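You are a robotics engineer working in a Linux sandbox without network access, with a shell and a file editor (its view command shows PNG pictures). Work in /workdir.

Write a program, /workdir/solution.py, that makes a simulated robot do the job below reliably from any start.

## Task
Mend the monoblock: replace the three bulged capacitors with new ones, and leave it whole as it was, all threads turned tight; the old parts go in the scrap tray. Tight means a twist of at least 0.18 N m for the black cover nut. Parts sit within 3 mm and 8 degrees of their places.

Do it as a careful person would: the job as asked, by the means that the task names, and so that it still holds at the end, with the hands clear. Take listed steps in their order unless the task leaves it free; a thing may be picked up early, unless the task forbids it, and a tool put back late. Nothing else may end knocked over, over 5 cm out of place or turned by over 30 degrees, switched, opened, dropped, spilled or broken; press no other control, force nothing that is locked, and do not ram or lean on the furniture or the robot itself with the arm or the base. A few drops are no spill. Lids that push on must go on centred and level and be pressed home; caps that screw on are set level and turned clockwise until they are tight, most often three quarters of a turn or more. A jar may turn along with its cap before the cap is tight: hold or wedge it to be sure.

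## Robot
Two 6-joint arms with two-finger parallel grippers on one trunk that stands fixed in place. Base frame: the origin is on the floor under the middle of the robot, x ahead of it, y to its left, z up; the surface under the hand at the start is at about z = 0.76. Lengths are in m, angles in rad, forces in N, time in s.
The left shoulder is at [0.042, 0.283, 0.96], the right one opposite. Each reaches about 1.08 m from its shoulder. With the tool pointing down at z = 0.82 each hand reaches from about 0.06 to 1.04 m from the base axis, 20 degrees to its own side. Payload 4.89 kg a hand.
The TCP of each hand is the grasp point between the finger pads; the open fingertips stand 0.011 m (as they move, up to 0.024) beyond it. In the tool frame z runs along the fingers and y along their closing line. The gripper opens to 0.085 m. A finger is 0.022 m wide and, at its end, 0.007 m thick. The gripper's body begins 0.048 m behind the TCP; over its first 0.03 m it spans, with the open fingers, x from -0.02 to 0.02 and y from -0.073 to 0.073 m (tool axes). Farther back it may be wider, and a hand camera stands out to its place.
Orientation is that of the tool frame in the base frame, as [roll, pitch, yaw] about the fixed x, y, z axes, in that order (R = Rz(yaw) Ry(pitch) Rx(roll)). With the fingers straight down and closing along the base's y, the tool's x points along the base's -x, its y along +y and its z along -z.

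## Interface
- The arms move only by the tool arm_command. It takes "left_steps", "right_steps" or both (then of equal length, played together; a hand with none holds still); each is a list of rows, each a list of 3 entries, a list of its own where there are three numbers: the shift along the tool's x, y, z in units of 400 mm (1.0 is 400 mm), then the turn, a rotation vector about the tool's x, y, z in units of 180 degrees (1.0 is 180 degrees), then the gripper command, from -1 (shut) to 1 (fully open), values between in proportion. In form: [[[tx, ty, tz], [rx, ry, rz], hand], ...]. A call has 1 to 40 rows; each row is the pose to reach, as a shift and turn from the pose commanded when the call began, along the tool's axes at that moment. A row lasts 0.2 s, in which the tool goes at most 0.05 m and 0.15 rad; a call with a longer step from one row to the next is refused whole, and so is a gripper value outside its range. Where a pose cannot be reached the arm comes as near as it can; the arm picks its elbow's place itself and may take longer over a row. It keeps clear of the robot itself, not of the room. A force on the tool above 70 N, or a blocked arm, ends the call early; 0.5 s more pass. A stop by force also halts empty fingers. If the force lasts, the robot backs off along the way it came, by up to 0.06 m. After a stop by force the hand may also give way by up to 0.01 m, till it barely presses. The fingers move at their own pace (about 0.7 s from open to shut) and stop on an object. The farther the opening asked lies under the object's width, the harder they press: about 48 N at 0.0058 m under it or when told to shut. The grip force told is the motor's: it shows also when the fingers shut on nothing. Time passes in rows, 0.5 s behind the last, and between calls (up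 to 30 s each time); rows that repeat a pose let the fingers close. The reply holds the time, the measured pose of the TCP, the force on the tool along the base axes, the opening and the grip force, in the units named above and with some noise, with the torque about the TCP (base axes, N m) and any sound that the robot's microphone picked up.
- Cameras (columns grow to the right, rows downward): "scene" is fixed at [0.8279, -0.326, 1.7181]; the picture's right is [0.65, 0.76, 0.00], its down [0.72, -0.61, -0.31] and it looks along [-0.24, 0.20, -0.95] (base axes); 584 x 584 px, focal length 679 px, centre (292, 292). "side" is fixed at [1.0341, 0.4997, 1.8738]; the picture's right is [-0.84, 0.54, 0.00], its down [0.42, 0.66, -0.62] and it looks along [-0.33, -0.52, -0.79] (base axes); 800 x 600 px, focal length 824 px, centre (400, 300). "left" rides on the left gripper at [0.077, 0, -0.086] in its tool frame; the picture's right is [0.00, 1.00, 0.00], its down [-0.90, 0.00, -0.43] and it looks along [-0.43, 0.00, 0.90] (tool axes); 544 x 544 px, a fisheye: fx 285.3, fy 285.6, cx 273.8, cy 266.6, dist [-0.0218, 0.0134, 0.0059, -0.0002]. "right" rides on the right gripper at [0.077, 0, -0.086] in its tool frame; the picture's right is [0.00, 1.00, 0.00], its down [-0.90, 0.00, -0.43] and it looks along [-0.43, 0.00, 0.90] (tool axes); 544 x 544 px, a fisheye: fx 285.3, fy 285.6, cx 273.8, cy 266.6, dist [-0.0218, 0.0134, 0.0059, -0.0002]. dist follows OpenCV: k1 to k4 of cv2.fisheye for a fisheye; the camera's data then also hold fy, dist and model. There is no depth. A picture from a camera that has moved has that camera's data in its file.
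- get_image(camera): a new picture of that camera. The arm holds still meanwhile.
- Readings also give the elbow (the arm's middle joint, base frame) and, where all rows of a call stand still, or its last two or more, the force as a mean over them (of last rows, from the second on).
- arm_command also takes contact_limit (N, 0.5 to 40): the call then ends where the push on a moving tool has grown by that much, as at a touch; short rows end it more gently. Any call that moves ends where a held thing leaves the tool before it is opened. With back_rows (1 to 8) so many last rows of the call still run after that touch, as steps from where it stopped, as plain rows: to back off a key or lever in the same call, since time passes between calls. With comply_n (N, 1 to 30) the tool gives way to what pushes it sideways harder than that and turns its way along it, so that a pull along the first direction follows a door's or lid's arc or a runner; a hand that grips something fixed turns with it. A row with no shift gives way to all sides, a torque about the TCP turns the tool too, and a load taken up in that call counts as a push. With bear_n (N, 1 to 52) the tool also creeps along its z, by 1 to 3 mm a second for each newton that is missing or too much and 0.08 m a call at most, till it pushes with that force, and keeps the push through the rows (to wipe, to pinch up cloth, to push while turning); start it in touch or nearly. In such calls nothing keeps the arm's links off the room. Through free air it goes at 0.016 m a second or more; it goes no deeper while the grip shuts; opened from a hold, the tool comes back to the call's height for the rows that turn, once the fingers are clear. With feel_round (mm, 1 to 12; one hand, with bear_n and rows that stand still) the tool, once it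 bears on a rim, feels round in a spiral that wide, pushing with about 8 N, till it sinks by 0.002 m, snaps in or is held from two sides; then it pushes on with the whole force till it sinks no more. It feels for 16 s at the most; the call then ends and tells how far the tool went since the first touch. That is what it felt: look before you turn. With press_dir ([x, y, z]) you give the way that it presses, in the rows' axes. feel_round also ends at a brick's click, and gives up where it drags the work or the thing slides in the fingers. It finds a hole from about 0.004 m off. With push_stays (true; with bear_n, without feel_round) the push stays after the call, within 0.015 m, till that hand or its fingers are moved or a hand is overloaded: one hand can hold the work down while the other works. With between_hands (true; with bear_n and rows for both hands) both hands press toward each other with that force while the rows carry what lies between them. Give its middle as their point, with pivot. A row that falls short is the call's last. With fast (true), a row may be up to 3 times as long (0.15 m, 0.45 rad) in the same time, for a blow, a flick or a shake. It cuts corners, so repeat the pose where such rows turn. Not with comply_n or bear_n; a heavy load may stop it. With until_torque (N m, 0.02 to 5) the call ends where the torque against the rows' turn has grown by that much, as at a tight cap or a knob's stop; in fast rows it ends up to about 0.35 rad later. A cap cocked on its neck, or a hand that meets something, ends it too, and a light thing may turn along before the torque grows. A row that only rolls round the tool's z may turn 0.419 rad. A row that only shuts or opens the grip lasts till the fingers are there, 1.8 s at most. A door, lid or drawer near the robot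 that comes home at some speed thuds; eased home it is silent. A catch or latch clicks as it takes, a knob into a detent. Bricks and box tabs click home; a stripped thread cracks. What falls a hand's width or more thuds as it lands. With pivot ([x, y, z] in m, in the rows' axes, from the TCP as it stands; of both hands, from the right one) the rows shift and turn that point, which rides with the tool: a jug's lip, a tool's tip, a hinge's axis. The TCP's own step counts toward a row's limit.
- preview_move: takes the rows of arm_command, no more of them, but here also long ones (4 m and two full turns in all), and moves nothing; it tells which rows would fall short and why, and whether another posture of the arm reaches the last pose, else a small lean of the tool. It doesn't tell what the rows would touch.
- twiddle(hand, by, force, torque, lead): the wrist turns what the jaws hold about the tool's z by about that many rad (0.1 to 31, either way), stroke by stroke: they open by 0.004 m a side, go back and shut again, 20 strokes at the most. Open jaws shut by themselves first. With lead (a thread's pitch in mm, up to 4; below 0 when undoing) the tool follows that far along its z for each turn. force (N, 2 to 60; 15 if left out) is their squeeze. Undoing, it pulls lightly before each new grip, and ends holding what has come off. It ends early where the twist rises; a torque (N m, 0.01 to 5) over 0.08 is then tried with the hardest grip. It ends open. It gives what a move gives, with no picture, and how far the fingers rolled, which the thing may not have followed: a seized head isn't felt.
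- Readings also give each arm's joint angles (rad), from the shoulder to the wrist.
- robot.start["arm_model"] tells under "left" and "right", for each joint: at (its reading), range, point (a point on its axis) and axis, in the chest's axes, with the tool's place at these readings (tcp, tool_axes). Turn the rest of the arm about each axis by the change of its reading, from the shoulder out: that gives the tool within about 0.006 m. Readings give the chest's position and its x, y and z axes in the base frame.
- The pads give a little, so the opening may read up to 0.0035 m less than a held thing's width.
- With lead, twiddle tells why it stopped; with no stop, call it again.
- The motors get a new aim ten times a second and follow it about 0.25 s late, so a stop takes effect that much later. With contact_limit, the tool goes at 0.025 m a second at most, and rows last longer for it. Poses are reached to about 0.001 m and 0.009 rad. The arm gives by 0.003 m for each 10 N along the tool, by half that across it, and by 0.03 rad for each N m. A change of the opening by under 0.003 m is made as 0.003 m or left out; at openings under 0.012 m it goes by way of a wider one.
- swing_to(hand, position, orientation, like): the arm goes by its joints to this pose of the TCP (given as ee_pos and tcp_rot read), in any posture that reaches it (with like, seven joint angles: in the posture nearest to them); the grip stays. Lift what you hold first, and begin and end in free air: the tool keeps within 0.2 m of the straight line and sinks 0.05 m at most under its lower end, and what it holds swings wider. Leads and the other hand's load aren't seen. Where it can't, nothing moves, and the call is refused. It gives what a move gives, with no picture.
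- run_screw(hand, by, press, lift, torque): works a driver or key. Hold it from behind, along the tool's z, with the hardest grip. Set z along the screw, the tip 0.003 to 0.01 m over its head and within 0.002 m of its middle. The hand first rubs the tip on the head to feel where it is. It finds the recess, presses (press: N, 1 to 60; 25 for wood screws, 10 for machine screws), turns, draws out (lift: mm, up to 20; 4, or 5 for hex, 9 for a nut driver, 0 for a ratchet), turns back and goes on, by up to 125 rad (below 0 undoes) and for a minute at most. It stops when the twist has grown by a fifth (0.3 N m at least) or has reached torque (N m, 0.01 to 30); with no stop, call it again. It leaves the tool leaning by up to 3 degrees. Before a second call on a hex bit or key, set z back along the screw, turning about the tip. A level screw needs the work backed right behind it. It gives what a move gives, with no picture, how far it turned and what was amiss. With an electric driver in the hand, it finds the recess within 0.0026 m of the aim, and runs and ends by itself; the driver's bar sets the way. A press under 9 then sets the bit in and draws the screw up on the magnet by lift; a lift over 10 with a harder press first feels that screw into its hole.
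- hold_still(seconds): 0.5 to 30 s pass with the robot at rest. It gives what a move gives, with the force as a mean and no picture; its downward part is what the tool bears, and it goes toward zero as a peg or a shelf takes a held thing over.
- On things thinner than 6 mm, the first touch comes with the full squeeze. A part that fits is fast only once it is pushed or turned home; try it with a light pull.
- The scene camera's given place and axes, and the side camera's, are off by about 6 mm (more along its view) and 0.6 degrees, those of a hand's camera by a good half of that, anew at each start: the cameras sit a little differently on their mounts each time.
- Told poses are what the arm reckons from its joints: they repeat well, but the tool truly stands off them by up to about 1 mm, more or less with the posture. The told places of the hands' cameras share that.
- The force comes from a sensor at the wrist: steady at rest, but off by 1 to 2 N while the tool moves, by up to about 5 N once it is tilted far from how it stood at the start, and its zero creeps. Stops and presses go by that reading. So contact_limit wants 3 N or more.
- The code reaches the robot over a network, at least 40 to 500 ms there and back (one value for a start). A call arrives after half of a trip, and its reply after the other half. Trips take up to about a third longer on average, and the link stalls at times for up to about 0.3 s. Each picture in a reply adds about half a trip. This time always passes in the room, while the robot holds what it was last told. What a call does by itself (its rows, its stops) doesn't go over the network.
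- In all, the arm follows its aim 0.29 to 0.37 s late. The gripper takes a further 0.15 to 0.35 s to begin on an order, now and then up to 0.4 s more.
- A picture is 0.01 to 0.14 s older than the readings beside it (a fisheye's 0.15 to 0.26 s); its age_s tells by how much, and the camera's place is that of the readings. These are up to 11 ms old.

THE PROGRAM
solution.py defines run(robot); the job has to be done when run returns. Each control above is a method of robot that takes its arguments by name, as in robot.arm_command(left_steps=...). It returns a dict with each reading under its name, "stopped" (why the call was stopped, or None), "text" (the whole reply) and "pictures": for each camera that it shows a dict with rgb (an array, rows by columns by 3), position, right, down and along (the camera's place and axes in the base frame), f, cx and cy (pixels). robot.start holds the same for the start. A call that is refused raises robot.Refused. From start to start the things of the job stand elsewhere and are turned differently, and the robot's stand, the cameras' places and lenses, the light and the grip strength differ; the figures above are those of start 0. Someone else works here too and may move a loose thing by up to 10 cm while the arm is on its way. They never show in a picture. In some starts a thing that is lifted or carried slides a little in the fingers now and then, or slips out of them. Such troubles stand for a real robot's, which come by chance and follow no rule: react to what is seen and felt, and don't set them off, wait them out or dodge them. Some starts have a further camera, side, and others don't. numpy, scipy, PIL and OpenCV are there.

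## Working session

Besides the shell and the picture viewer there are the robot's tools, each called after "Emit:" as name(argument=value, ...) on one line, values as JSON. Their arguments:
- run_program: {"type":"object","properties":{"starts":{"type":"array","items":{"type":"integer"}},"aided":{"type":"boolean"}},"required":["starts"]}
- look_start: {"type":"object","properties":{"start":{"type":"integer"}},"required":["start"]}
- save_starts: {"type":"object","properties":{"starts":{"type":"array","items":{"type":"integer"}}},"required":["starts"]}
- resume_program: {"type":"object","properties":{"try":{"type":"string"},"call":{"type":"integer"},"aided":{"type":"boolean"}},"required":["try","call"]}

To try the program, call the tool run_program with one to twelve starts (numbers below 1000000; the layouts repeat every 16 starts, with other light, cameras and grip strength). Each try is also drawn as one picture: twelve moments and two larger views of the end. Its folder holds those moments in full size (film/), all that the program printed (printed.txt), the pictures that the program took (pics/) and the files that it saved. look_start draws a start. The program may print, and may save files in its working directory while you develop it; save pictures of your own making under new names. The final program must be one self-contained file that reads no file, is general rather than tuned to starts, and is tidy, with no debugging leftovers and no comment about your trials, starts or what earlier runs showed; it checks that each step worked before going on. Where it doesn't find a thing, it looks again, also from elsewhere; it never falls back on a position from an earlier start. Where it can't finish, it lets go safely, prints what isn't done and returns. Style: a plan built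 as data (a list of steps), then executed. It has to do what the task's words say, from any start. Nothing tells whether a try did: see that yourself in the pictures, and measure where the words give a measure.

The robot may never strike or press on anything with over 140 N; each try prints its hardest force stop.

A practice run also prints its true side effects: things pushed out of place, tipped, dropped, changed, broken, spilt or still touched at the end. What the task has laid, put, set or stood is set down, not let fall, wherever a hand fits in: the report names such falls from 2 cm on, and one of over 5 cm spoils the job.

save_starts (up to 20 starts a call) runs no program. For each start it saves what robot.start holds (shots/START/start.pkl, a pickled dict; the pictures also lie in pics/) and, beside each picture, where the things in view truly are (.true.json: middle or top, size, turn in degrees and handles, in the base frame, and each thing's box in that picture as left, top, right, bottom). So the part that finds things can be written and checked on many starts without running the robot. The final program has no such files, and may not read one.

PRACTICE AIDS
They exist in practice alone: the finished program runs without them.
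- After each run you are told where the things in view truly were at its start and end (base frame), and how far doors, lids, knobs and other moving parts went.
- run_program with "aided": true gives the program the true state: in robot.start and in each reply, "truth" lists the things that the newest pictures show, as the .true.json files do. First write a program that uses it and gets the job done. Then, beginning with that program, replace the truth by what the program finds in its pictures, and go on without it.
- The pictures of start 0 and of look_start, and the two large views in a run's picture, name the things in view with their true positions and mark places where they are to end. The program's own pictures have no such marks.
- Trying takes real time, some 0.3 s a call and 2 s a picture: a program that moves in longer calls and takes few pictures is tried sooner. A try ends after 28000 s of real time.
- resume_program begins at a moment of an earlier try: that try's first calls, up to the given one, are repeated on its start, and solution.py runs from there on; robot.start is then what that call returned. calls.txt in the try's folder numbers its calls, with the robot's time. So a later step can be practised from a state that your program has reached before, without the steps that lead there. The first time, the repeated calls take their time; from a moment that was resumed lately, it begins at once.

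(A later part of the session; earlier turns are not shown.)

```bash
cd /workdir && cat dev/e_things.py
```

```text
# ---------------------------------------------------------------- things

def post(radius, top, x=0.0, y=0.0):
    return radius, radius, top, x, y, radius


def walls(half_x, half_y, top, thick):
    return ([(thick / 2, half_y, top, side * (half_x - thick / 2)) for side in (-1, 1)]
            + [(half_x, thick / 2, top, 0.0, side * (half_y - thick / 2)) for side in (-1, 1)])


def axial_frame(place, axis, across=-UP):
    """The frame of a round thing: z along its axis, x as near as can be to across."""
    y = np.cross(axis, across)
    y = unit(y if np.linalg.norm(y) > 0.1 else np.cross(axis, [1, 0, 0]))
    return pose(place, np.stack([np.cross(y, axis), y, axis], 1))


def on_its_side(radius, yaw, hold):
    """The frame of a round thing that lies on the origin, with the hand that holds it above."""
    return axial_frame(UP * radius, heading(yaw)) @ flat_pose(0, 0, 0, -bearing(hold[2, :3]))


STUDS, PEGS, SOCKETS, ROW = (-0.083, 0.083), (-0.068, 0.068), (0.042, 0.0, -0.042), 0.022
CIRCUIT, LID, STUD_TOP, FOAM_TOP = 0.022, 0.076, 0.083, 0.013


class Thing:
    """A thing that stands flat; its frame is at its foot. The first of its looks is what it is sought by.
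    Its sags are the slides down the fingers that one picture can tell apart."""

    name, looks, shape = "", [], []
    width = grip_height = clear_height = 0.0
    least_match, play, sags = GOOD_MATCH, 0.003, [0.0]

    def __init__(self, seat=None):
        self.frame, self.seat, self.mounted = None, seat, seat is not None
        self.fallen, self.misses = False, 0

    def solids(self):
        return [block(self.frame, *solid) for solid in self.shape]

    def balls(self):
        half_x, half_y, top = self.shape[0][:3]
        size = half_x - 0.002 if self.looks[0].radius else (half_x - 0.002, half_y - 0.002)
        rim = Prism("", size, 0, count=max(12, int((half_x + half_y) / 0.003))).points
        return np.vstack([np.c_[rim + UP * z, np.full(len(rim), 0.002)] for z in np.linspace(0.002, top, int(top / 0.02) + 2)])

    def middle(self):
        return carry(self.frame, UP * self.looks[0].high)

    def held_looks(self):
        return self.looks

    def drop(self, frame):
        self.frame, self.mounted, self.fallen = flat_pose(*frame[:3, 3], yaw_of(frame)), False, True

    def refit(self, views, frame, width=0.006, askew=False):
        return fit(views, self.looks, frame, (0.01, 0.01, 0.012, 0.3, 0.3, 0.1) if askew else (0.01, 0.01, 0.001, 0, 0, 0.1), width)

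    def search(self, views, room, centre, reach, count=4):
        """Where the pictures show such a thing: frames and matches. What has fallen may lie askew on anything."""
        board = room.bench + BOARD_HEIGHT
        levels = set() if self.mounted else {room.bench, board, room.floor(centre, [self])}
        levels |= set() if self.seat is None else {board + self.seat[2, 3]}
        found = [self.refit(views, seed, 0.01) for level in levels
                 for seed in candidates(views, self.looks[0], level, centre, reach, count)]
        for level in board + np.arange(0, 0.09, 0.015) if self.fallen else ():
            for seed in candidates(views, self.looks[0], level, centre, reach, count):
                frame, match = self.refit(views, self.refit(views, seed, 0.012, True)[0], 0.005, True)
                if frame[2, 2] > 0.998:
                    frame, match = self.refit(views, flat_pose(*frame[:3, 3], yaw_of(frame)), 0.003)
                found.append((frame, 0.85 * match * (room.bench - 0.002 < frame[2, 3] < board + 0.1 and frame[2, 2] > 0.8)))
        return found

    def find(self, views, room, centre=None, reach=0.13, outside=()):
        """Updates its frame from the pictures; tells whether they show it, outside the solids given."""
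        known = self.frame
        found = self.search(views, room, known[:3, 3] if centre is None else centre, reach)
        if known is not None:
            frame, match = self.refit(views, known)
            found.append((frame, 1.15 * match))
        rivals = [*outside, *(other.solids()[0] for other in room.things if other is not self and other.frame is not None
                              and other.looks[0].colour == self.looks[0].colour)]
        found = [(frame, match) for frame, match in found if match > self.least_match and room.holds(frame[:3, 3])
                 and all(outline_distance(rival, frame[:3, 3]) > 0.002 for rival in rivals)]
        if found:
            self.frame = self.steadied(max(found, key=lambda one: one[1])[0], views, room)
        return bool(found)

    def steadied(self, frame, views, room):
        """The frame turned by halves to the way the thing was known to face."""
        facing = 0.0 if self.frame is None else yaw_of(self.frame)
        return frame @ flat_pose(0, 0, 0, np.pi * (abs(wrap(yaw_of(frame) - facing)) > QUARTER))

    def span(self, grasp):
        return self.width

    def resting(self, yaw, hold):
        """Its frame when a hand that holds it so has set it down on the origin."""
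        return flat_pose(0, 0, 0, yaw)

    def grasp(self, yaw, tilt):
        """A tool pose in its frame that takes it from above."""
        return backed(pose(UP * (self.grip_height + 0.006 * abs(tilt)), fingers_down(yaw, tilt)), tip_depth(self.width))

    def grasps(self):
        """The ways to take it, and what each costs."""
        ways = grid((QUARTER, -QUARTER), (0, 0.1, -0.1, 0.2, -0.2))
        return np.array([self.grasp(yaw, tilt) for yaw, tilt in ways]), 3 * np.abs(ways[:, 1])


class Board(Thing):
    """Its shape takes in the floor space before the bench, past either end, where furniture stands."""

    name = "job board"
    looks = [Prism("teal", (0.115, 0.37), 0, BOARD_HEIGHT, count=160)]
    shape = [(0.115, 0.37, BOARD_HEIGHT)] + [(0.5, 0.4, 0.28, -0.75, y) for y in (-0.97, 0.97)]


class Foam(Thing):
    name = "foam strip"

    def __init__(self, half_length):
        super().__init__()
        self.looks = [Prism("pink", (0.015, half_length), 0, FOAM_TOP), Prism("pink", (0.0015, half_length), FOAM_TOP, hole=True)]
        self.shape = [(0.015, half_length, FOAM_TOP)]
        self.slots = grid([0], np.linspace(0.018 - half_length, half_length - 0.018, int(half_length / 0.01)), [FOAM_TOP])

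    def berths(self):
        """Frames of a capacitor that stands with its pins in the slot."""
        return self.frame @ spread([Cap.upright(QUARTER), Cap.upright(-QUARTER)], self.slots)


class Tray(Thing):
    name = "scrap tray"
    looks = [Prism("yellow", (0.0745, 0.0475), 0, 0.025, count=80)]
    shape = [(0.075, 0.0475, 0.004)] + walls(0.075, 0.0475, 0.025, 0.004)
    floor = grid(np.arange(-0.066, 0.067, 0.002), np.arange(-0.038, 0.039, 0.002), [0.004])
    filled = 0

    def contents(self, views):
        """The points of its floor, 2 mm apart, that something lies on."""
        points = carry(self.frame, self.floor + UP * Cap.RADIUS)
        seen = np.array([view.sample(view.usable, points) for view in views]) > 0
        yellow = np.array([view.sample(shade(view, "yellow"), points) for view in views]) * seen
        return self.floor[seen.any(0) & (yellow.max(0) < 0.55 * np.percentile(yellow.max(0), 60))]


class Chassis(Thing):
    name = "chassis"
    looks = ([Prism("green", (0.06, 0.095), 0.03, count=80, sides=(0, 2)), Prism("black", (0.06, 0.1), 0.03, count=100, sides=(1, 3))]
             + [Prism("green", 0.017, CIRCUIT + 0.0006, x=ROW, y=y, hole=True, count=14) for y in SOCKETS])
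    shape = ([(0.065, 0.1, CIRCUIT), (0.065, 0.108, 0.018), (0.0135, 0.046, 0.038, -0.038, -0.042), (0.0135, 0.026, 0.026, -0.039, 0.045)]
             + walls(0.065, 0.1, 0.03, 0.004) + [post(0.0045, STUD_TOP, y=y) for y in STUDS] + [post(0.004, 0.062, ROW, y) for y in PEGS])

    def socket(self, views, y):
        """A capacitor's seat in an empty socket, with x toward the socket's white half."""
        ways = heading(np.arange(36) * np.pi / 18)
        points = carry(self.frame, np.vstack([ways * r for r in (0.009, 0.012, 0.015)]) + (ROW, y, CIRCUIT))
        green = np.max([view.sample(shade(view, "green"), points) * view.sample(view.usable, points) for view in views], 0)
        mark = -np.clip(green, 0, 0.6).reshape(3, -1).mean(0) @ ways / len(ways)
        if np.linalg.norm(mark) < 0.06:
            raise Trouble("the white mark of a socket is not to be seen")
        return axial_frame((ROW, y, CIRCUIT + Cap.HALF), -UP, heading(bearing(mark) - wrap(bearing(mark), QUARTER)))

    def rests(self, y):
        """Tool poses in which shut fingers bear on the bare strip beside a socket, and the lever that each gives."""
        ways = grid((-0.002, -0.012, -0.017, -0.022), np.arange(-0.048, 0.09, 0.012), np.arange(12) * np.pi / 6,
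                    (-0.35, -0.5, -0.65, -0.8, 0.45, 0.65))
        edges = grid((-1, 1), (-1, 1)) * (0.065, 0.1)
        levers = ((0.4 * np.abs(edges) + np.abs(ways[:, None, :2] - edges)) / np.abs(edges - (ROW, y))).min((1, 2))
        tools = [pose((x, y, CIRCUIT), fingers_down(yaw, tilt)) @ pose((0.011 * np.sign(tilt), 0, -tip_depth(0))) for x, y, yaw, tilt in ways]
        return self.frame @ np.array(tools)[levers > 0.72], levers[levers > 0.72]


class Cover(Thing):
    name = "cover"
    looks = [Prism("red", (0.065, 0.1), 0, 0.046, count=80)]
    shape = [(0.065, 0.1, 0.046), (0.006, 0.04, 0.066)] + [(0.013, 0.095, 0.051, x) for x in (-0.051, 0.051)]
    width, grip_height, clear_height = 0.012, 0.051, 0.053
    sags = [0.0, 0.005]


class Bar(Thing):
    name = "hold-down bar"
    looks = [Prism("white", (0.009, 0.076), 0, 0.005, count=80)] + [Prism("white", 0.003, 0.005, y=y, hole=True, count=20) for y in PEGS]
    shape = [(0.009, 0.076, 0.005), (0.004, 0.035, 0.017)]
    width, grip_height, clear_height = 0.008, 0.0072, 0.008

    def refit(self, views, frame, width=0.006, askew=False):
        """The note and the chassis's sides are as white as the bar, but lack its plain ends with a hole in each."""
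        frame, match = super().refit(views, frame, width, askew)
        rings = heading(np.arange(12) * np.pi / 6) * vec(0.0012, 0.0025, 0.0047, 0.006)[:, None, None]
        end = np.vstack([*rings + (0, PEGS[1], 0), grid(np.linspace(-0.006, 0.006, 5), np.linspace(0.043, 0.061, 10), [0])])
        points, shown = carry(frame, end * [[[1, 1, 0]], [[1, -1, 0]]] + UP * 0.005), np.zeros(2)
        for view in views:
            inner, outer, plain = np.split(view.sample(shade(view, "white"), points), [24, 48], 1)
            hole = np.percentile(outer, 12, axis=1) - np.percentile(inner, 12, axis=1)
            shown = np.maximum(shown, hole * (plain.std(1) < 0.13 * plain.mean(1)) * view.sample(view.usable, points).all(1))
        return frame, match * (1.0 if self.mounted else np.clip(shown / 0.2, 0, 1).mean())

    def search(self, views, room, centre, reach, count=4):
        """It is also sought by its two holes."""
        found, level = super().search(views, room, centre, reach, count), room.bench + BOARD_HEIGHT
        chart, ring = Chart(centre, reach + PEGS[1], 0.001), np.abs(np.hypot(*np.indices((13, 13)) - 6) - 5.3) < 1
        plane = chart.plane(level + 0.005)
        flats = [view.sample(shade(view, "white"), plane) * view.sample(view.usable, plane) for view in views]
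        score = np.max([cv2.erode(flat, ring.astype(np.uint8)) - cv2.blur(flat, (4, 4)) for flat in flats], 0)
        holes = chart.place(np.argwhere((score == ndimage.maximum_filter(score, 7)) & (score > 0.3)), level)
        return found + [self.refit(views, flat_pose(*(a + b) / 2, bearing(a - b) + QUARTER), 0.002) for a, b in combinations(holes, 2)
                        if not self.mounted and abs(np.linalg.norm(a - b) - np.ptp(PEGS)) < 0.003]

    def grasps(self):
        ways = grid((QUARTER, -QUARTER), np.arange(-4, 5) / 10, (0, 0.02, -0.02))
        return np.array([shifted(self.grasp(yaw, tilt), (0, y, 0)) for yaw, tilt, y in ways]), np.abs(ways) @ (0, 3, 30)


class Nut(Thing):
    """A knurled head on a narrow collar. One that has fallen over is turned back a quarter at a time."""

    RADIUS, COLLAR, HEAD = 0.012, 0.0048, 0.0094
    FLIP = pose(UP * 2 * HEAD, spin([np.pi, 0, 0]))
    name = "cover nut"
    looks = [Prism("black", RADIUS, COLLAR, 0.014, glossy=True)]
    shape = [post(RADIUS, 0.014)]
    width, grip_height, clear_height = 2 * RADIUS, 0.004, 0.007

    @property
    def least_match(self):
        """Shadows mimic a nut that lies askew better than one that lies flat."""
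        return 0.55 if self.fallen else 0.42

    def search(self, views, room, centre, reach, count=4):
        """A fallen one is also sought on its head, on its edge, where the collar hides some of its outline,
        and beside the monoblock, where not every picture shows it."""
        found = super().search(views, room, centre, reach, count)
        for level in {room.bench + BOARD_HEIGHT, room.floor(centre, [self])} if self.fallen else ():
            for seed in candidates(views, self.looks[0], level, centre, reach, count):
                for way in [-UP, *heading(np.arange(4) * np.pi / 4)]:
                    frame = axial_frame(seed[:3, 3] + UP * self.HEAD, way) @ pose(-UP * self.HEAD)
                    frame, match = self.refit(views, self.refit(views, frame, 0.012, True)[0], 0.004, True)
                    found.append((frame, match * (1.2 if abs(frame[2, 2]) < 0.2 else 0.85)))
                if 1 < len(clear := [view for view in views if not room.hides(view, seed[:3, 3])]) < len(views):
                    frame, match = self.refit(clear, self.refit(clear, seed, 0.012, True)[0], 0.004, True)
                    found.append((frame, 0.85 * match))
        return found

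    def steadied(self, frame, views, room):
        """The collar's side shows in the head's height where it lies, and in its outline where it stands on edge."""
        def collar_shows(frame):
            rim = carry(frame, heading(np.arange(12) * np.pi / 6) * 0.006 + UP * 0.0015)
            return sum((np.clip(view.sample(shade(view, "black"), rim), 0.3, 0.9) - 0.9) @ view.sample(view.usable, rim) for view in views)

        if not self.fallen:
            return frame
        if abs(frame[2, 2]) < 0.8:
            return max((frame, frame @ self.FLIP), key=collar_shows)
        head = carry(frame, UP * self.HEAD)
        upright = not 0 < head[2] - room.floor(head, [self]) < self.HEAD - self.COLLAR / 2
        return frame if upright == (frame[2, 2] > 0) else frame @ self.FLIP

    def resting(self, yaw, hold):
        if hold[2, 2] < 0:
            return super().resting(yaw, hold)
        return on_its_side(self.RADIUS, yaw, hold) @ pose(-UP * self.HEAD)

    def top_grasps(self, tilts):
        ways = grid(np.arange(24) * np.pi / 12, tilts)
        return np.array([self.grasp(yaw, tilt) for yaw, tilt in ways]), np.abs(ways[:, 1])

    def grasps(self):
        grasps, costs = self.top_grasps(np.arange(-4, 5) * 0.15)
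        from_below = [self.FLIP @ pose(UP * 0.011, fingers_down(yaw, side * np.pi / 4)) @ pose((0.004 * side, 0, -tip_depth(self.width)))
                      for yaw, side in grid(np.arange(24) * np.pi / 12, (1, -1))]
        return np.concatenate([grasps, from_below]), vec(costs, np.full(len(from_below), 3))


def cap_grasp(azimuth, lean, side, along, depth):
    """A tool pose in a capacitor's frame that closes across it; at lean 0 the fingers point the way of the pins."""
    out = heading(azimuth)
    z, x = UP * np.cos(lean) + out * np.sin(lean), side * (out * np.cos(lean) - UP * np.sin(lean))
    return pose(UP * along + z * (depth - tip_depth(Cap.width)), np.stack([x, np.cross(z, x), z], 1))


class Cap(Thing):
    """A capacitor. Its frame is in the middle of its can, with z along the pins and x toward the stripe."""

    RADIUS, HALF, PINS = 0.0125, 0.015, 0.007
    width, clear_height = 2 * RADIUS, PINS
    play = 0.006

    def __init__(self, colour, seat=None):
        super().__init__(seat)
        self.name, self.least_match = ("new capacitor", GOOD_MATCH) if colour == "blue" else ("bulged capacitor", 0.38)
        self.looks = [Prism(colour, self.RADIUS, -self.HALF, self.HALF, count=32)]
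        self.face = Prism(colour, 0.0085, -self.HALF, hole=True, count=24)
        self.tries = 0

    @classmethod
    def upright(cls, yaw):
        """Its frame where the can stands on the origin."""
        return axial_frame(UP * cls.HALF, -UP, heading(yaw))

    def resting(self, yaw, hold):
        """On its side; if it is held by one end, on the other."""
        if hold[2, 2] > 0.75:
            return shifted(self.upright(yaw + QUARTER), UP * self.PINS)
        return flat_pose(0, 0, self.HALF, yaw) if hold[2, 2] < -0.75 else on_its_side(self.RADIUS, yaw, hold)

    @property
    def standing(self):
        return self.frame[2, 2] < -0.9

    def solids(self):
        upright = abs(self.frame[2, 2])
        flat = np.sqrt(max(0.0, 1 - upright ** 2))
        frame = flat_pose(*self.frame[:3, 3], float(bearing(self.frame[:3, 2])))
        top = self.HALF * upright + self.RADIUS * flat + self.PINS * max(0.0, self.frame[2, 2])
        return [block(frame, self.HALF * flat + self.RADIUS * upright, self.RADIUS, top, rounding=self.RADIUS * upright)]

    def balls(self):
        rim = heading(np.arange(10) * np.pi / 5) * (self.RADIUS - 0.003)
        points = np.vstack([rim + UP * z for z in (-0.012, 0, 0.012)] + [UP * (self.HALF + self.PINS - 0.003)])
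        return np.c_[points, np.full(len(points), 0.003)]

    def middle(self):
        return self.frame[:3, 3]

    def held_looks(self):
        return self.looks + [self.face]

    def drop(self, frame):
        self.frame, self.mounted = frame, False

    def refit(self, views, frame, width=0.006):
        """Its outline has to show and to match. The side of one that stands is in shadow, so its top counts too;
        a brown one that lies has to be brown all over, since the bench's grain can mimic its outline."""
        can, slack = self.looks[0], (0.005, 0.005, 0.005, 0.3, 0.3, 0)
        frame, match = fit(views, [can], frame, slack, width)
        ways = np.tile(can.normals, (5, 1))
        side = ways * self.RADIUS + UP * np.repeat(np.linspace(-0.011, 0.011, 5), len(can.normals))[:, None]
        if abs(frame[2, 2]) > 0.75:
            top = Prism(can.colour, self.RADIUS, np.sign(frame[2, 2]) * self.HALF, count=64)
            frame, match = fit(views, [can, top], frame, slack, 0.003)
        elif can.colour == "brown":
            lit = carry(frame, side[ways @ frame[2, :3] > 0.3])
            match *= min(np.mean(np.max([view.sample(shade(view, "brown"), lit) for view in views], 0) > 0.45) / 0.5, 1)
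        shown = sum(view.sample(view.usable, carry(frame, 1.4 * side)).mean() ** 4 for view in views)
        return frame, match * min(shown / 1.8, 1)

    def search(self, views, room, centre, reach, count=4):
        blob, found, tried = Prism(self.looks[0].colour, 0.0135, 0), [], []
        ways = [UP, *heading(np.arange(4) * np.pi / 4), *unit(heading(np.arange(4) * QUARTER) + 1.4 * UP)]
        for seed in [s for rise in (0.016, 0.036, 0.056) for s in candidates(views, blob, room.bench + rise, centre, reach, count, room.holds)]:
            near = [view for view in views if room.in_sight(view, seed[:3, 3])]
            near = sorted(near, key=lambda view: np.linalg.norm(view.eye - seed[:3, 3]))[:5]
            place = fit(near, self.looks, seed, (0.01, 0.01, 0.015, 0, 0, 0), 0.012)[0][:3, 3]
            new = all(np.linalg.norm(place - other) > 0.008 for other in tried)
            if new and len(near) > 1 and room.bench < place[2] < room.floor(place) + 0.05:
                tried.append(place)
                found.append(max((self.refit(near, axial_frame(place, way)) for way in ways), key=lambda one: one[1]))
        found.sort(key=lambda one: -one[1])
        return [one for k, one in enumerate(found) if all(apart(one[0], better) > 0.018 for better, _ in found[:k])]

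    def steadied(self, frame, views, room):
        return frame

    def side_grasps(self, leans, sides, alongs, depths):
        """Ways to take it across the can, from no flatter than the gripper allows, and what each costs."""
        ways = grid(np.arange(24) * np.pi / 12, leans, sides, alongs, depths)
        grasps = np.array([cap_grasp(*way) for way in ways])
        tools = self.frame @ grasps
        cant, steep = np.abs(tools[:, 2, 1]), -tools[:, 2, 2]
        costs = 1.5 * cant + 0.3 * (1 - steep) + 15 * np.abs(ways[:, 3] - alongs[0]) + 250 * np.abs(ways[:, 4] - depths[0])
        good = (cant < 0.52) & (steep > 0.6)
        return grasps[good], costs[good]

    def top_grasps(self):
        return self.side_grasps((0, 0.06, 0.12, 0.2), (1, -1), (0.007,), (0,))

    def slanted_grasps(self):
        """Ways to take it so that it can be stood on its pins."""
        return self.side_grasps((0.91, 0.82), (1,), (0, -0.002), (0.005, 0.004))

    def end_grasps(self):
        """Ways to take it by its two ends, above the pins."""
        ways = grid(np.arange(-4, 5) * 0.13, (1, -1), (0, 0.005, -0.005), (0, 0.1, -0.1))
        frames = [pose(axes=np.stack([side * np.cross(UP, heading(turn)), side * UP, heading(turn)], 1))
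                  @ pose((offset, 0, -0.0068), spin([cant, 0, 0])) @ pose(-UP * tip_depth(2 * self.HALF)) for turn, side, offset, cant in ways]
        return np.array(frames), 0.7 + np.abs(ways) @ (1, 0, 40, 5)

    def foot_grasps(self):
        """Ways to take it from above where its pins point up."""
        grasps, costs = self.side_grasps(np.pi - np.arange(1, 6) * 0.11, (1, -1), (0, 0.004, 0.008), (0,))
        return grasps, costs + 0.5

    def grasps(self):
        """Ways to take it so that it can be set down elsewhere."""
        across = self.side_grasps(QUARTER + np.arange(-4, 5) * 0.2, (1, -1), (0, 0.005, -0.005), (0.006, 0.0035, 0.0015))
        others = self.end_grasps() if abs(self.frame[2, 2]) < 0.3 else self.foot_grasps()
        return tuple(np.concatenate(both) for both in zip(across, others))

    def span(self, grasp):
        return 2 * self.HALF if abs(grasp[2, 1]) > 0.7 else self.width

    def read_ends(self, views, room):
        """Points its frame along the pins: the other end has a bare metal disc. Levels it where it lies or stands."""
        place, pins = self.frame[:3, 3], self.frame[:3, 2]
        views = [view for view in views if room.in_sight(view, place)]
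        if abs(pins[2]) < 0.2 or abs(pins[2]) > 0.99:
            pins = unit(pins * [1, 1, 0]) if abs(pins[2]) < 0.2 else UP
            slack = (0.002, 0.002, 0.002, 0, 0, 0.1 * (pins[2] == 0))
            self.frame = fit(views, self.looks, axial_frame(place, pins), slack, 0.002, np.eye(3))[0]
        ring, evidence = heading(np.arange(24) * np.pi / 12), 0.0
        for view in views:
            eye = carry(inverse(self.frame), view.eye)
            end = UP * np.sign(eye[2]) * self.HALF
            points, square = carry(self.frame, np.vstack([ring * 0.0107, ring * 0.005]) + end), abs(unit(eye - end)[2])
            if square > 0.25 and view.sample(view.usable, points).all():
                outer, inner = np.median(view.sample(shade(view, self.looks[0].colour), points).reshape(2, -1), 1)
                evidence -= np.sign(eye[2]) * square * np.clip(outer, 0, 1) * (0.6 - inner / max(outer, 0.1))
        self.frame = axial_frame(self.frame[:3, 3], self.frame[:3, 2] * (1 if evidence >= 0 else -1))

    def read_stripe(self, views, frame):
        """The frame turned so that its x points at the white mark on the top, or None if that doesn't show."""
        angles = np.radians(np.arange(360))
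        points = carry(frame, np.vstack([heading(angles) * r for r in (0.0098, 0.0105, 0.0112)]) - UP * self.HALF)
        total, weight = np.zeros(360), np.zeros(360)
        for view in views:
            square = -unit(carry(inverse(frame), view.eye))[2]
            blue = view.sample(shade(view, "blue"), points).reshape(3, -1).mean(0)
            if square > 0.3 and np.median(blue) > 0.25:
                seen = square * view.sample(view.usable, points).reshape(3, -1).min(0)
                total, weight = total + seen * np.clip(1 - blue / np.median(blue), -0.2, 1), weight + seen
        pale, offset = total / (weight + 0.05), np.abs(wrap(angles))
        kernel = (offset < 0.45) / np.mean(offset < 0.45) - ((offset > 0.6) & (offset < 1.0)) / np.mean((offset > 0.6) & (offset < 1.0))
        score = np.array([pale @ np.roll(kernel, k) for k in range(360)]) / 360
        if score.max() < 0.4:
            return None
        offset = wrap(angles - angles[np.argmax(score)])
        mark = np.clip(2 * pale - 0.5, 0, 1) * (np.abs(offset) < 0.8)
        return frame @ flat_pose(0, 0, 0, angles[np.argmax(score)] + mark @ offset / mark.sum())
```

```bash
cd /workdir && grep -h 'sight chassis' runs/038_*/log.txt | sed -E 's/ z\[[^]]*\]//g' | cut -c1-120 | head -50; grep -h 'sight cover<' runs/038_*/log.txt | sed -E 's/ z\[[^]]*\]//g' | grep None | cut -c1-120; grep -n GOOD_MATCH dev/c_see.py dev/a_core.py | head -3
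```

```text
   sight chassis<0.6884 -0.0592 0.7720 y-0.0> -> None m0.00
   sight chassis<0.6879 -0.0601 0.7713 y0.1> -> None m0.01
   sight chassis<0.6881 -0.0601 0.7711 y0.1> -> None m0.00
   sight chassis<0.6878 -0.0601 0.7711 y-0.0> -> <0.6882 -0.0604 0.7711 y-0.2> m0.66
   sight chassis<0.6886 -0.0594 0.7716 y0.1> -> <0.6883 -0.0593 0.7716 y-0.1> m0.73
   sight chassis<0.6887 -0.0595 0.7714 y-0.1> -> <0.6887 -0.0599 0.7714 y-0.1> m0.69
   sight chassis<0.6887 -0.0596 0.7715 y0.0> -> <0.6887 -0.0595 0.7715 y-0.1> m0.52
   sight chassis<0.6885 -0.0595 0.7719 y0.1> -> <0.6887 -0.0596 0.7719 y-0.0> m0.83
   sight chassis<0.6886 -0.0597 0.7714 y0.0> -> <0.6883 -0.0597 0.7714 y-0.1> m0.74
   sight chassis<0.6889 -0.0595 0.7716 y0.1> -> <0.6890 -0.0597 0.7716 y-0.0> m0.70
   sight chassis<0.6883 -0.0603 0.7710 y0.1> -> <0.6884 -0.0603 0.7710 y-0.0> m0.87
   sight chassis<0.7377 -0.0101 0.7723 y0.2> -> None m0.00
   sight chassis<0.7371 -0.0096 0.7717 y-0.1> -> None m0.02
   sight chassis<0.7383 -0.0095 0.7713 y-0.1> -> None m0.00
   sight chassis<0.7373 -0.0101 0.7713 y-0.0> -> <0.7375 -0.0095 0.7713 y-0.1> m0.61
   sight chassis<0.7379 -0.0104 0.7717 y0.1> -> <0.7382 -0.0103 0.7717 y0.2> m0.58
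   sight chassis<0.7376 -0.0102 0.7716 y0.2> -> <0.7377 -0.0098 0.7716 y0.1> m0.69
   sight chassis<0.7377 -0.0105 0.7719 y0.1> -> <0.7384 -0.0105 0.7719 y-0.1> m0.56
   sight chassis<0.7381 -0.0105 0.7717 y0.1> -> <0.7378 -0.0108 0.7717 y0.1> m0.84
   sight chassis<0.7376 -0.0104 0.7718 y0.3> -> <0.7373 -0.0106 0.7718 y0.3> m0.73
   sight chassis<0.7375 -0.0104 0.7720 y0.3> -> <0.7373 -0.0103 0.7720 y0.3> m0.72
   sight chassis<0.7376 -0.0098 0.7717 y0.2> -> <0.7370 -0.0100 0.7717 y0.2> m0.86
   sight chassis<0.7881 -0.0599 0.7720 y0.2> -> None m0.00
   sight chassis<0.7879 -0.0604 0.7721 y-0.1> -> None m0.01
   sight chassis<0.7886 -0.0604 0.7719 y0.1> -> None m0.00
   sight chassis<0.7879 -0.0605 0.7716 y0.1> -> <0.7881 -0.0607 0.7716 y0.0> m0.61
   sight chassis<0.7882 -0.0602 0.7714 y0.1> -> <0.7885 -0.0601 0.7714 y0.1> m0.62
   sight chassis<0.7881 -0.0603 0.7716 y0.1> -> <0.7882 -0.0603 0.7716 y-0.1> m0.67
   sight chassis<0.7881 -0.0603 0.7716 y0.0> -> <0.7883 -0.0604 0.7716 y0.0> m0.48
   sight chassis<0.7883 -0.0603 0.7718 y0.0> -> <0.7885 -0.0604 0.7718 y0.0> m0.79
   sight chassis<0.7883 -0.0604 0.7716 y0.1> -> <0.7882 -0.0605 0.7716 y0.1> m0.82
   sight chassis<0.7882 -0.0602 0.7715 y0.1> -> <0.7882 -0.0602 0.7715 y0.1> m0.80
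   sight chassis<0.7883 -0.0608 0.7716 y0.0> -> <0.7881 -0.0607 0.7716 y-0.0> m0.97
   sight chassis<0.7873 -0.0098 0.7724 y0.1> -> None m0.00
   sight chassis<0.7879 -0.0098 0.7718 y-0.0> -> None m0.01
   sight chassis<0.7880 -0.0096 0.7720 y-0.0> -> None m0.00
   sight chassis<0.7877 -0.0101 0.7715 y-0.0> -> <0.7879 -0.0102 0.7715 y-0.1> m0.68
   sight chassis<0.7872 -0.0094 0.7721 y0.0> -> <0.7874 -0.0093 0.7721 y0.0> m0.67
   sight chassis<0.7873 -0.0095 0.7721 y-0.0> -> <0.7871 -0.0094 0.7721 y-0.1> m0.66
   sight chassis<0.7873 -0.0096 0.7721 y-0.0> -> <0.7876 -0.0096 0.7721 y-0.1> m0.52
   sight chassis<0.7874 -0.0096 0.7721 y-0.1> -> <0.7877 -0.0096 0.7721 y-0.1> m0.80
   sight chassis<0.7874 -0.0098 0.7720 y-0.0> -> <0.7877 -0.0094 0.7720 y-0.0> m0.82
   sight chassis<0.7874 -0.0099 0.7721 y-0.0> -> <0.7877 -0.0093 0.7721 y-0.0> m0.79
   sight chassis<0.7879 -0.0101 0.7714 y-0.0> -> <0.7877 -0.0099 0.7714 y-0.0> m0.98
   sight chassis<0.7377 -0.0088 0.7724 y0.2> -> None m0.00
   sight chassis<0.7375 -0.0097 0.7722 y-0.1> -> None m0.02
   sight chassis<0.7383 -0.0102 0.7719 y-0.0> -> None m0.00
   sight chassis<0.7373 -0.0106 0.7713 y0.2> -> <0.7376 -0.0104 0.7713 y-0.2> m0.57
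   sight chassis<0.7378 -0.0088 0.7718 y0.1> -> <0.7379 -0.0088 0.7719 y0.3> m0.64
   sight chassis<0.7377 -0.0092 0.7718 y0.1> -> <0.7378 -0.0090 0.7718 y-0.0> m0.68
   sight cover<0.7391 -0.0072 0.8023 y-0.2> -> None m0.79
   sight cover<0.7391 -0.0061 0.8024 y-0.2> -> None m0.87
   sight cover<0.7377 -0.0100 0.8020 y-0.0> -> None m0.78
   sight cover<0.7383 -0.0106 0.8020 y-0.9> -> None m0.81
   sight cover<0.7381 -0.0105 0.8019 y-0.9> -> None m0.86
   sight cover<0.7384 -0.0105 0.8018 y-0.8> -> None m0.91
   sight cover<0.7383 -0.0105 0.8020 y-0.8> -> None m0.89
   sight cover<0.7388 -0.0107 0.8021 y-1.2> -> None m0.90
   sight cover<0.7385 -0.0105 0.8019 y-1.0> -> None m0.91
   sight cover<0.7874 -0.0593 0.8019 y-0.0> -> None m0.68
   sight cover<0.7874 -0.0591 0.8018 y-0.1> -> None m0.79
dev/a_core.py:19:GOOD_MATCH = 0.3
```

```bash
cd /workdir && cat dev/c_see.py | sed -n 1,150p
```

```text
# ---------------------------------------------------------------- seeing

SHADES = {
    "red": lambda r, g, b: 2 * (r - g - np.abs(g - b)) / (r + 20),
    "green": lambda r, g, b: 2.5 * (g - np.maximum(r, b)) / (g + 20),
    "blue": lambda r, g, b: 2 * (b - np.maximum(3 * r - 2 * g, g)) / (b + 20),
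    "yellow": lambda r, g, b: 1.5 * (g - b - 3 * np.abs(0.86 * r - g)) / (g + 20),
    "teal": lambda r, g, b: 2.5 * (np.minimum(g, b) - r - np.abs(g - b)) / (g + 20),
    "pink": lambda r, g, b: (np.minimum(r - g, 0.7 * b) - 2 * np.maximum(g - b, 0)) / 50,
    "brown": lambda r, g, b: 5 / (r + 20) * np.min(
        [0.9 * r - g, 2 * (g - b), 1.5 * g - 0.66 * r, 1.4 * b - 0.63 * g, 1.4 * r - 2.5 * g + 1.1 * b], axis=0),
    "wood": lambda r, g, b: np.minimum(1 - (np.abs(g - 0.7 * r) + np.maximum(b - 0.72 * g, 0)) / (0.22 * r + 2), (r - b - 12) / 30),
    "grey": lambda r, g, b: 1 - 2.4 * np.ptp([r, g, b], axis=0) / (np.max([r, g, b], axis=0) + 20),
    "black": lambda r, g, b: 1.25 - (np.ptp([r, g, b], axis=0) + 0.2 * g) / 40,
    "glare": lambda r, g, b: np.minimum(SHADES["grey"](r, g, b), g / 60 - 1),
    "white": lambda r, g, b: np.min([r, g, b], axis=0) / 130 - 0.2,
}
LINK_HOLES = np.array([(0.0195, side * y, z) for y, z in ((0.02949, -0.05844), (0.02387, -0.06497)) for side in (-1, 1)])


def shade(view, name):
    """An image that is about 1 where a pixel has the named colour, and 0 or less where it has not."""
    if name not in view.layers:
        view.layers[name] = SHADES[name](*cv2.split(view.rgb)).astype(np.float32)
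    return view.layers[name]


class Prism:
    """A part of a thing's looks: a circle (one size) or rectangle (two half sizes) drawn out along z."""

    def __init__(self, colour, size, low, high=None, x=0.0, y=0.0, hole=False, glossy=False, count=40, sides=(0, 1, 2, 3)):
        self.colour, self.centre, self.sign, self.glossy = colour, vec(x, y, 0), -1 if hole else 1, glossy
        self.low, self.high = low, low if high is None else high
        self.radius = size if np.isscalar(size) else None
        if self.radius:
            self.normals = heading(np.arange(count) * 2 * np.pi / count)
            self.points = self.normals * size + self.centre
        else:
            half, points, normals = vec(size, 0), [], []
            for out in heading(np.array(sides) * QUARTER):
                along = np.cross(UP, out) * half
                n = max(4, round(count * np.abs(along).sum() / (2 * half.sum())))
                points += [out * half + along * share for share in np.linspace(-1, 1, n + 2)[1:-1]]
                normals += [out] * n
            self.points, self.normals = np.array(points) + self.centre, np.array(normals)

    def contour(self, eye):
        """Points on the outline as it shows from the eye, and the way out of the colour at each."""
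        facing = ((eye - self.points) * self.normals).sum(1) > 0
        points, ways = [], []
        for z, up in ((self.high, 1), (self.low, -1)):
            on = facing ^ (up * (eye[2] - z) > 0)
            rim, out = self.points[on] + UP * z, self.normals[on]
            way = unit(np.cross(rim - eye, np.cross(UP, out)))
            points.append(rim)
            ways.append(way * np.sign((way * (out + UP * up)).sum(1))[:, None])
        aside = (eye - self.centre) * [1, 1, 0]
        if self.radius and np.linalg.norm(aside) > 2 * self.radius:
            n = int(len(self.points) * (self.high - self.low) / (2 * np.pi * self.radius) * np.hypot(*unit(eye)[:2]))
            for side in (-1, 1):
                out = heading(bearing(aside) + side * np.arccos(self.radius / np.linalg.norm(aside)))
                points.append(self.centre + out * self.radius + UP * np.linspace(self.low, self.high, n + 2)[1:-1, None])
                ways.append(np.tile(out, (n, 1)))
        return np.vstack(points), self.sign * np.vstack(ways)


def edges(view, part, frame, width):
    """Seeks a part's outline within width of where it should be. Rows: point, way, miss, pixel size, strength."""
    eye = carry(inverse(frame), view.eye)
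    points, ways = part.contour(eye)
    pixel = np.linalg.norm(points - eye, axis=1) / view.focal[0]
    step, index = np.maximum(width, 3 * pixel) / 10, np.arange(-16, 17)
    lines = carry(frame, (points[:, None] + (step[:, None] * index)[..., None] * ways[:, None]).reshape(-1, 3))
    lines = lines.reshape(-1, len(index), 3)
    profile = view.sample(shade(view, part.colour), lines)
    usable = view.sample(view.usable, lines) > 0
    drop = -8 * ndimage.gaussian_filter1d(profile, 2.2, order=1)[:, 6:-6]
    inside = np.clip(2.5 * ndimage.gaussian_filter1d(profile, 1.5)[:, 1:-11], 0, 1)
    clear = ndimage.minimum_filter1d(usable, 9)[:, 6:-6]
    strength = np.clip(drop, 0, None) * inside * clear
    best = np.argmax(np.sqrt(strength) * (1 - 0.005 * index[6:-6] ** 2), 1)
    found = np.clip(2.5 * np.take_along_axis(strength, best[:, None], 1)[:, 0], 0, 1)
    slope = np.linalg.norm(ndimage.gaussian_filter1d(view.sample(view.rgb, lines), 2.2, 1, order=1), axis=2)[:, 6:-6]
    for _ in range(5):
        middle = np.clip(best, 1, 19)
        around = np.take_along_axis(slope, middle[:, None] + [-1, 0, 1], 1)
        best = middle + np.argmax(around, 1) - 1
    bend = np.minimum(around @ [1, -2, 1], -1e-6)
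    miss = (middle - 10 + np.clip(around @ [0.5, 0, -0.5] / bend, -1, 1)) * step
    return np.c_[points, ways, miss, pixel, found][clear[:, 10]]


def outline(view, part, frame, width):
    """The edges of a part; where its end mirrors a lamp, those of that bright disc."""
    rows = edges(view, part, frame, width)
    if not part.glossy:
        return rows
    end = np.clip(carry(inverse(frame), view.eye)[2], part.low, part.high)
    lit = edges(view, Prism("glare", part.radius, end), frame, width)
    return lit if 0.65 * lit[:, -1].sum() > rows[:, -1].sum() else rows


def fit(views, parts, frame, slack, width=0.006, axes=None):
    """Moves a frame till the outlines of its parts lie on the pictures' edges. slack tells how far it may be off
    along and about the axes (its own if none are given). Returns it, and the share of the outlines that match."""
    stiff, moved = 1 / np.maximum(np.asarray(slack, float), 1e-6) ** 2, np.zeros(6)
    inner = np.eye(3) if axes is None else axes.T @ frame[:3, :3]
    for width in width * np.array([1, 0.8, 0.5, 0.3, 0.15, 0, 0]):
        rows = np.vstack([outline(view, part, frame, width) for view in views for part in parts] + [np.zeros((0, 9))])
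        if len(rows) < 12:
            return frame, 0.0
        point, way, miss, pixel, found = rows[:, :3] @ inner.T, rows[:, 3:6] @ inner.T, *rows[:, 6:].T
        lever, move = np.c_[way, np.cross(point, way)], np.zeros(6)
        for scale in (2, 1, 0.7):
            off = (miss - lever @ move) / (scale * np.maximum(pixel, width / 4))
            weight = found ** 2 / (1 + off ** 2) ** 2 / (2 * pixel) ** 2
            move = np.linalg.solve((lever.T * weight) @ lever + np.diag(stiff), lever.T @ (weight * miss) - stiff * moved)
        frame, moved = frame @ pose(move[:3] @ inner, spin(move[3:] @ inner)), moved + move
    return frame, float(np.mean(found * np.exp(-((miss - lever @ move) / (1.2 * pixel)) ** 2)))


class Chart:
    """A square grid over a part of the bench."""

    def __init__(self, centre, half, cell):
        self.cell, self.corner = cell, np.asarray(centre[:2]) - half
        self.shape = tuple(np.ceil(2 * np.broadcast_to(half, 2) / cell).astype(int))

    def place(self, cells, z):
        cells = np.asarray(cells)
        return np.concatenate([self.corner + cells * self.cell, np.full(cells.shape[:-1] + (1,), z)], -1)

    def plane(self, z):
        return self.place(np.moveaxis(np.indices(self.shape), 0, -1), z)

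    def read(self, image, points):
        cells = np.moveaxis((points[..., :2] - self.corner) / self.cell, -1, 0)
        return ndimage.map_coordinates(image, cells, order=1, mode="nearest")

    def votes(self, views, colours, z):
        """For each cell at that height: how many views show one of the colours there, and how many show the cell."""
        plane, shown, seen = self.plane(z), 0.0, 0.0
        for view in views:
            usable = view.sample(view.usable, plane)
            colour = view.sample(np.max([shade(view, name) for name in colours], 0), plane)
            shown, seen = shown + np.clip(2.5 * colour - 0.5, 0, 1) * usable, seen + usable.astype(float)
        return shown, seen
```

```bash
cd /workdir && for r in runs/038_*; do echo $r; grep -E 'bear_n|push_home|holds_fast' $r/log.txt | grep -B30 'push_home' | grep -E 'bear_n|push_home' | sed -E "s/ z\[[^]]*\]//g; s/Tz [-0-9.]+ //; s/^ +//; s/ y[-0-9.]+ F/ F/" | cut -c1-260; done | head -90
```

```text
runs/038_start105
[389] 672.3 R n3 0.7119 -0.0175 0.8259 F 0.1 -1.0 0.5 w 0.0244 31.7 {'bear_n': 30, 'feel_round': 3} ['the right tool went since the first touch: [0.0016, 0.0007, -0.0056]', 'heard: snap', 'stopped in row 3 (right hand): it sank and bears again, or is held from
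push_home right <0.7105 -0.0175 0.8089 y90.1> 30 -> True 
[474] 813.0 R n3 0.7116 -0.0605 0.8246 F -0.8 -0.9 1.9 w 0.0249 31.9 {'bear_n': 30, 'feel_round': 3} ['the right tool went since the first touch: [-0.0006, 0.0007, -0.0062]', 'heard: snap', 'stopped in row 3 (right hand): it sank and bears again, or is held fr
push_home right <0.7106 -0.0597 0.8084 y90.0> 30 -> True 
[560] 949.5 R n3 0.7104 -0.1006 0.8248 F -0.7 0.6 1.0 w 0.0249 32.3 {'bear_n': 30, 'feel_round': 3} ['the right tool went since the first touch: [-0.0003, 0.0019, -0.0057]', 'heard: snap', 'stopped in row 3 (right hand): it sank and bears again, or is held fro
push_home right <0.7109 -0.1014 0.8086 y90.1> 30 -> True 
runs/038_start32
[393] 727.0 R n3 0.7575 0.0323 0.8284 F 0.8 -0.1 2.1 w 0.0249 25.8 {'bear_n': 30, 'feel_round': 3} ['the right tool went since the first touch: [-0.0022, 0.0, -0.0026]', 'stopped in row 3 (right hand): it sank and bears again, or is held from two sides; the co
[394] 729.4 R n8 0.7587 0.0321 0.8218 F -4.2 -4.5 24.8 w 0.0249 26.7 {'bear_n': 30} ['heard: snap']
push_home right <0.7600 0.0315 0.8087 y90.1> 30 -> True 
[460] 836.3 R n3 0.7624 -0.0127 0.8219 F 2.5 0.3 0.3 w 0.0249 26.3 {'bear_n': 30, 'feel_round': 3} ['the right tool went since the first touch: [0.0001, -0.001, -0.0091]', 'heard: snap', 'stopped in row 3 (right hand): it sank and bears again, or is held from 
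push_home right <0.7596 -0.0103 0.8088 y90.3> 30 -> True 
[555] 1009.4 R n3 0.7619 -0.0502 0.8278 F 0.9 0.5 1.6 w 0.0249 26.2 {'bear_n': 30, 'feel_round': 3} ['the right tool went since the first touch: [-0.0012, -0.0019, -0.002]', 'stopped in row 3 (right hand): it sank and bears again, or is held from two sides; th
[556] 1011.9 R n8 0.7629 -0.0494 0.8218 F -2.8 0.0 25.1 w 0.0249 25.8 {'bear_n': 30} ['heard: snap']
push_home right <0.7597 -0.0523 0.8090 y90.3> 30 -> True 
runs/038_start37
[391] 768.9 R n3 0.8111 -0.0175 0.8211 F -2.5 0.4 1.3 w 0.0248 25.9 {'bear_n': 30, 'feel_round': 3} ['the right tool went since the first touch: [0.0012, 0.0017, -0.0087]', 'heard: snap', 'stopped in row 3 (right hand): it sank and bears again, or is held from
push_home right <0.8103 -0.0183 0.8088 y90.0> 30 -> True 
[484] 932.9 R n3 0.8103 -0.0600 0.8233 F -2.9 -0.4 3.7 w 0.0248 25.3 {'bear_n': 30, 'feel_round': 3} ['the right tool went since the first touch: [0.0007, -0.0001, -0.0062]', 'heard: snap', 'stopped in row 3 (right hand): it sank and bears again, or is held fr
push_home right <0.8103 -0.0604 0.8086 y90.1> 30 -> True 
[570] 1089.1 R n3 0.8126 -0.0994 0.8200 F 0.4 0.7 1.9 w 0.0248 24.9 {'bear_n': 30, 'feel_round': 3} ['the right tool went since the first touch: [0.0011, 0.0019, -0.011]', 'heard: snap', 'stopped in row 3 (right hand): it sank and bears again, or is held from 
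push_home right <0.8103 -0.1022 0.8085 y90.1> 30 -> True 
runs/038_start45
[376] 806.7 R n3 0.8104 0.0307 0.8245 F -1.5 -0.1 3.0 w 0.0245 20.7 {'bear_n': 30, 'feel_round': 3} ['the right tool went since the first touch: [0.002, 0.0007, -0.0065]', 'heard: snap', 'stopped in row 3 (right hand): it sank and bears again, or is held from 
push_home right <0.8094 0.0323 0.8091 y89.9> 30 -> True 
[436] 925.7 R n3 0.8068 -0.0127 0.8237 F 0.9 -0.6 1.9 w 0.0248 21.3 {'bear_n': 30, 'feel_round': 3} ['the right tool went since the first touch: [-0.0001, 0.0012, -0.0081]', 'heard: snap', 'stopped in row 3 (right hand): it sank and bears again, or is held fro
push_home right <0.8094 -0.0098 0.8090 y90.0> 30 -> True 
[522] 1111.6 R n3 0.8096 -0.0515 0.8184 F 0.0 1.2 2.8 w 0.0248 20.1 {'bear_n': 30, 'feel_round': 3} ['the right tool went since the first touch: [0.0003, 0.0022, -0.0131]', 'heard: snap', 'stopped in row 3 (right hand): it sank and bears again, or is held from
push_home right <0.8094 -0.0519 0.8091 y90.0> 30 -> True 
runs/038_start54
[398] 713.6 R n3 0.7623 0.0346 0.8282 F 0.7 -0.5 1.0 w 0.0244 30.4 {'bear_n': 30, 'feel_round': 3} ['the right tool went since the first touch: [0.0022, 0.0016, -0.0065]', 'stopped in row 3 (right hand): it sank and bears again, or is held from two sides; the 
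[399] 715.9 R n8 0.7623 0.0346 0.8281 F -7.1 -4.7 28.8 w 0.0244 30.0 {'bear_n': 30} 
[400] 718.2 R n8 0.7620 0.0351 0.8215 F -9.6 -2.8 34.7 w 0.0248 30.7 {'bear_n': 40} ['heard: snap']
push_home right <0.7600 0.0328 0.8088 y90.2> 30 -> True 
[482] 855.0 R n3 0.7617 -0.0074 0.8316 F 6.6 0.4 8.9 w 0.0244 33.8 {'bear_n': 30, 'feel_round': 3} ['the right tool went since the first touch: [-0.0001, -0.0003, 0.0003]']
push_home right <0.7599 -0.0092 0.8086 y90.1> 30 -> False 
[489] 880.5 R n3 0.7618 -0.0131 0.8305 F -1.4 0.2 3.1 w 0.0248 33.6 {'bear_n': 30, 'feel_round': 3} ['the right tool went since the first touch: [-0.0001, -0.0064, -0.0017]', 'stopped in row 3 (right hand): it sank and bears again, or is held from two sides; t
push_home right <0.7599 -0.0092 0.8086 y90.1> 30 -> False 
[499] 908.2 R n3 0.7578 -0.0114 0.8303 F 0.5 -3.8 7.9 w 0.0248 33.9 {'bear_n': 38, 'feel_round': 3} ['the right tool went since the first touch: [-0.0045, -0.0044, -0.0015]']
push_home right <0.7599 -0.0092 0.8086 y90.1> 38 -> False 
[614] 1068.8 R n3 0.7606 -0.0088 0.8246 F -3.9 -1.1 3.4 w 0.0248 30.7 {'bear_n': 30, 'feel_round': 3} ['the right tool went since the first touch: [-0.0003, -0.0006, -0.0065]', 'heard: snap', 'stopped in row 3 (right hand): it sank and bears again, or is held 
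push_home right <0.7601 -0.0092 0.8089 y89.9> 30 -> True 
[695] 1199.8 R n3 0.7598 -0.0526 0.8278 F 1.2 1.1 0.5 w 0.0248 29.6 {'bear_n': 30, 'feel_round': 3} ['the right tool went since the first touch: [-0.0008, -0.0007, -0.0026]', 'stopped in row 3 (right hand): it sank and bears again, or is held from two sides; t
[696] 1202.0 R n8 0.7600 -0.0520 0.8242 F -6.6 0.0 29.4 w 0.0248 30.1 {'bear_n': 30} ['heard: snap']
push_home right <0.7600 -0.0510 0.8090 y90.1> 30 -> True 
runs/038_start64
[386] 728.9 R n3 0.7598 0.0319 0.8182 F 1.0 0.7 1.1 w 0.0249 29.0 {'bear_n': 30, 'feel_round': 3} ['the right tool went since the first touch: [0.0009, -0.0016, -0.0125]', 'heard: snap', 'stopped in row 3 (right hand): it sank and bears again, or is held from 
push_home right <0.7595 0.0321 0.8083 y90.0> 30 -> True 
[450] 842.2 R n3 0.7617 -0.0111 0.8196 F 0.6 -0.8 1.8 w 0.0249 29.3 {'bear_n': 30, 'feel_round': 3} ['the right tool went since the first touch: [0.0012, -0.0007, -0.0106]', 'heard: snap', 'stopped in row 3 (right hand): it sank and bears again, or is held fro
push_home right <0.7593 -0.0099 0.8081 y90.1> 30 -> True 
[544] 1014.5 R n3 0.7579 -0.0485 0.8311 F -1.3 0.3 1.1 w 0.0244 27.5 {'bear_n': 30, 'feel_round': 3} ['the right tool went since the first touch: [-0.0022, 0.0016, -0.0002]', 'stopped in row 3 (right hand): it sank and bears again, or is held from two sides; t
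push_home right <0.7593 -0.0518 0.8081 y90.2> 30 -> False 
[554] 1038.7 R n3 0.7634 -0.0479 0.8182 F 0.9 -0.1 2.3 w 0.0249 26.5 {'bear_n': 30, 'feel_round': 3} ['the right tool went since the first touch: [0.0017, 0.0034, -0.0131]', 'stopped in row 3 (right hand): it sank and bears again, or is held from two sides; th
[555] 1041.1 R n8 0.7633 -0.0479 0.8181 F -9.4 -3.7 29.6 w 0.0249 26.5 {'bear_n': 30} 
[556] 1043.5 R n8 0.7634 -0.0479 0.8181 F -11.8 -4.6 39.4 w 0.0249 27.0 {'bear_n': 40} 
[557] 1045.9 R n8 0.7636 -0.0478 0.8180 F -16.3 -5.5 51.1 w 0.0249 26.9 {'bear_n': 50} 
push_home right <0.7593 -0.0518 0.8081 y90.2> 30 -> True 
[602] 1119.2 R n3 0.7595 -0.0534 0.8189 F 1.1 -0.1 2.3 w 0.0244 27.6 {'bear_n': 30, 'feel_round': 3} ['the right tool went since the first touch: [-0.0004, -0.0002, -0.0133]', 'heard: snap', 'stopped in row 3 (right hand): it sank and bears again, or is held f
push_home right <0.7597 -0.0515 0.8083 y90.1> 30 -> True 
runs/038_start79
[395] 706.9 R n3 0.7601 0.0313 0.8223 F -0.2 0.1 1.3 w 0.0248 22.9 {'bear_n': 30, 'feel_round': 3} ['the right tool went since the first touch: [0.0005, 0.0009, -0.0082]', 'heard: snap', 'stopped in row 3 (right hand): it sank and bears again, or is held from 
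push_home right <0.7600 0.0316 0.8085 y90.0> 30 -> True 
[456] 808.4 R n3 0.7626 -0.0079 0.8194 F 0.0 -0.9 1.7 w 0.0248 22.9 {'bear_n': 30, 'feel_round': 3} ['the right tool went since the first touch: [0.0008, 0.0013, -0.0103]', 'heard: snap', 'stopped in row 3 (right hand): it sank and bears again, or is held from
push_home right <0.7599 -0.0104 0.8087 y90.1> 30 -> True 
[539] 945.7 R n3 0.7615 -0.0512 0.8186 F 0.1 -0.7 2.3 w 0.0248 22.9 {'bear_n': 30, 'feel_round': 3} ['the right tool went since the first touch: [0.0004, 0.0006, -0.0113]', 'heard: snap', 'stopped in row 3 (right hand): it sank and bears again, or is held from
push_home right <0.7600 -0.0524 0.8088 y90.0> 30 -> True 
runs/038_start85
[396] 738.9 R n3 0.8097 -0.0179 0.8230 F -0.3 0.4 3.1 w 0.0247 26.1 {'bear_n': 30, 'feel_round': 3} ['the right tool went since the first touch: [0.0004, 0.0012, -0.0078]', 'heard: snap', 'stopped in row 3 (right hand): it sank and bears again, or is held from
push_home right <0.8097 -0.0182 0.8086 y89.8> 30 -> True 
[506] 919.9 R n3 0.8080 -0.0589 0.8268 F -0.5 0.5 -0.5 w 0.0247 26.4 {'bear_n': 30, 'feel_round': 3} ['the right tool went since the first touch: [-0.0014, 0.0011, -0.0036]', 'stopped in row 3 (right hand): it sank and bears again, or is held from two sides; t
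[507] 922.3 R n8 0.8098 -0.0585 0.8217 F -4.7 -0.2 26.6 w 0.0247 26.8 {'bear_n': 30} ['heard: snap']
push_home right <0.8095 -0.0603 0.8087 y89.9> 30 -> True 
[595] 1076.6 R n3 0.8101 -0.0989 0.8282 F -1.4 0.7 0.2 w 0.0247 24.4 {'bear_n': 30, 'feel_round': 3} ['the right tool went since the first touch: [-0.0001, 0.0031, -0.0029]', 'stopped in row 3 (right hand): it sank and bears again, or is held from two sides; t
[596] 1079.0 R n8 0.8108 -0.0983 0.8200 F -4.0 -0.6 24.2 w 0.0247 25.0 {'bear_n': 30} ['heard: snap']
push_home right <0.8096 -0.1021 0.8087 y89.9> 30 -> True 
```

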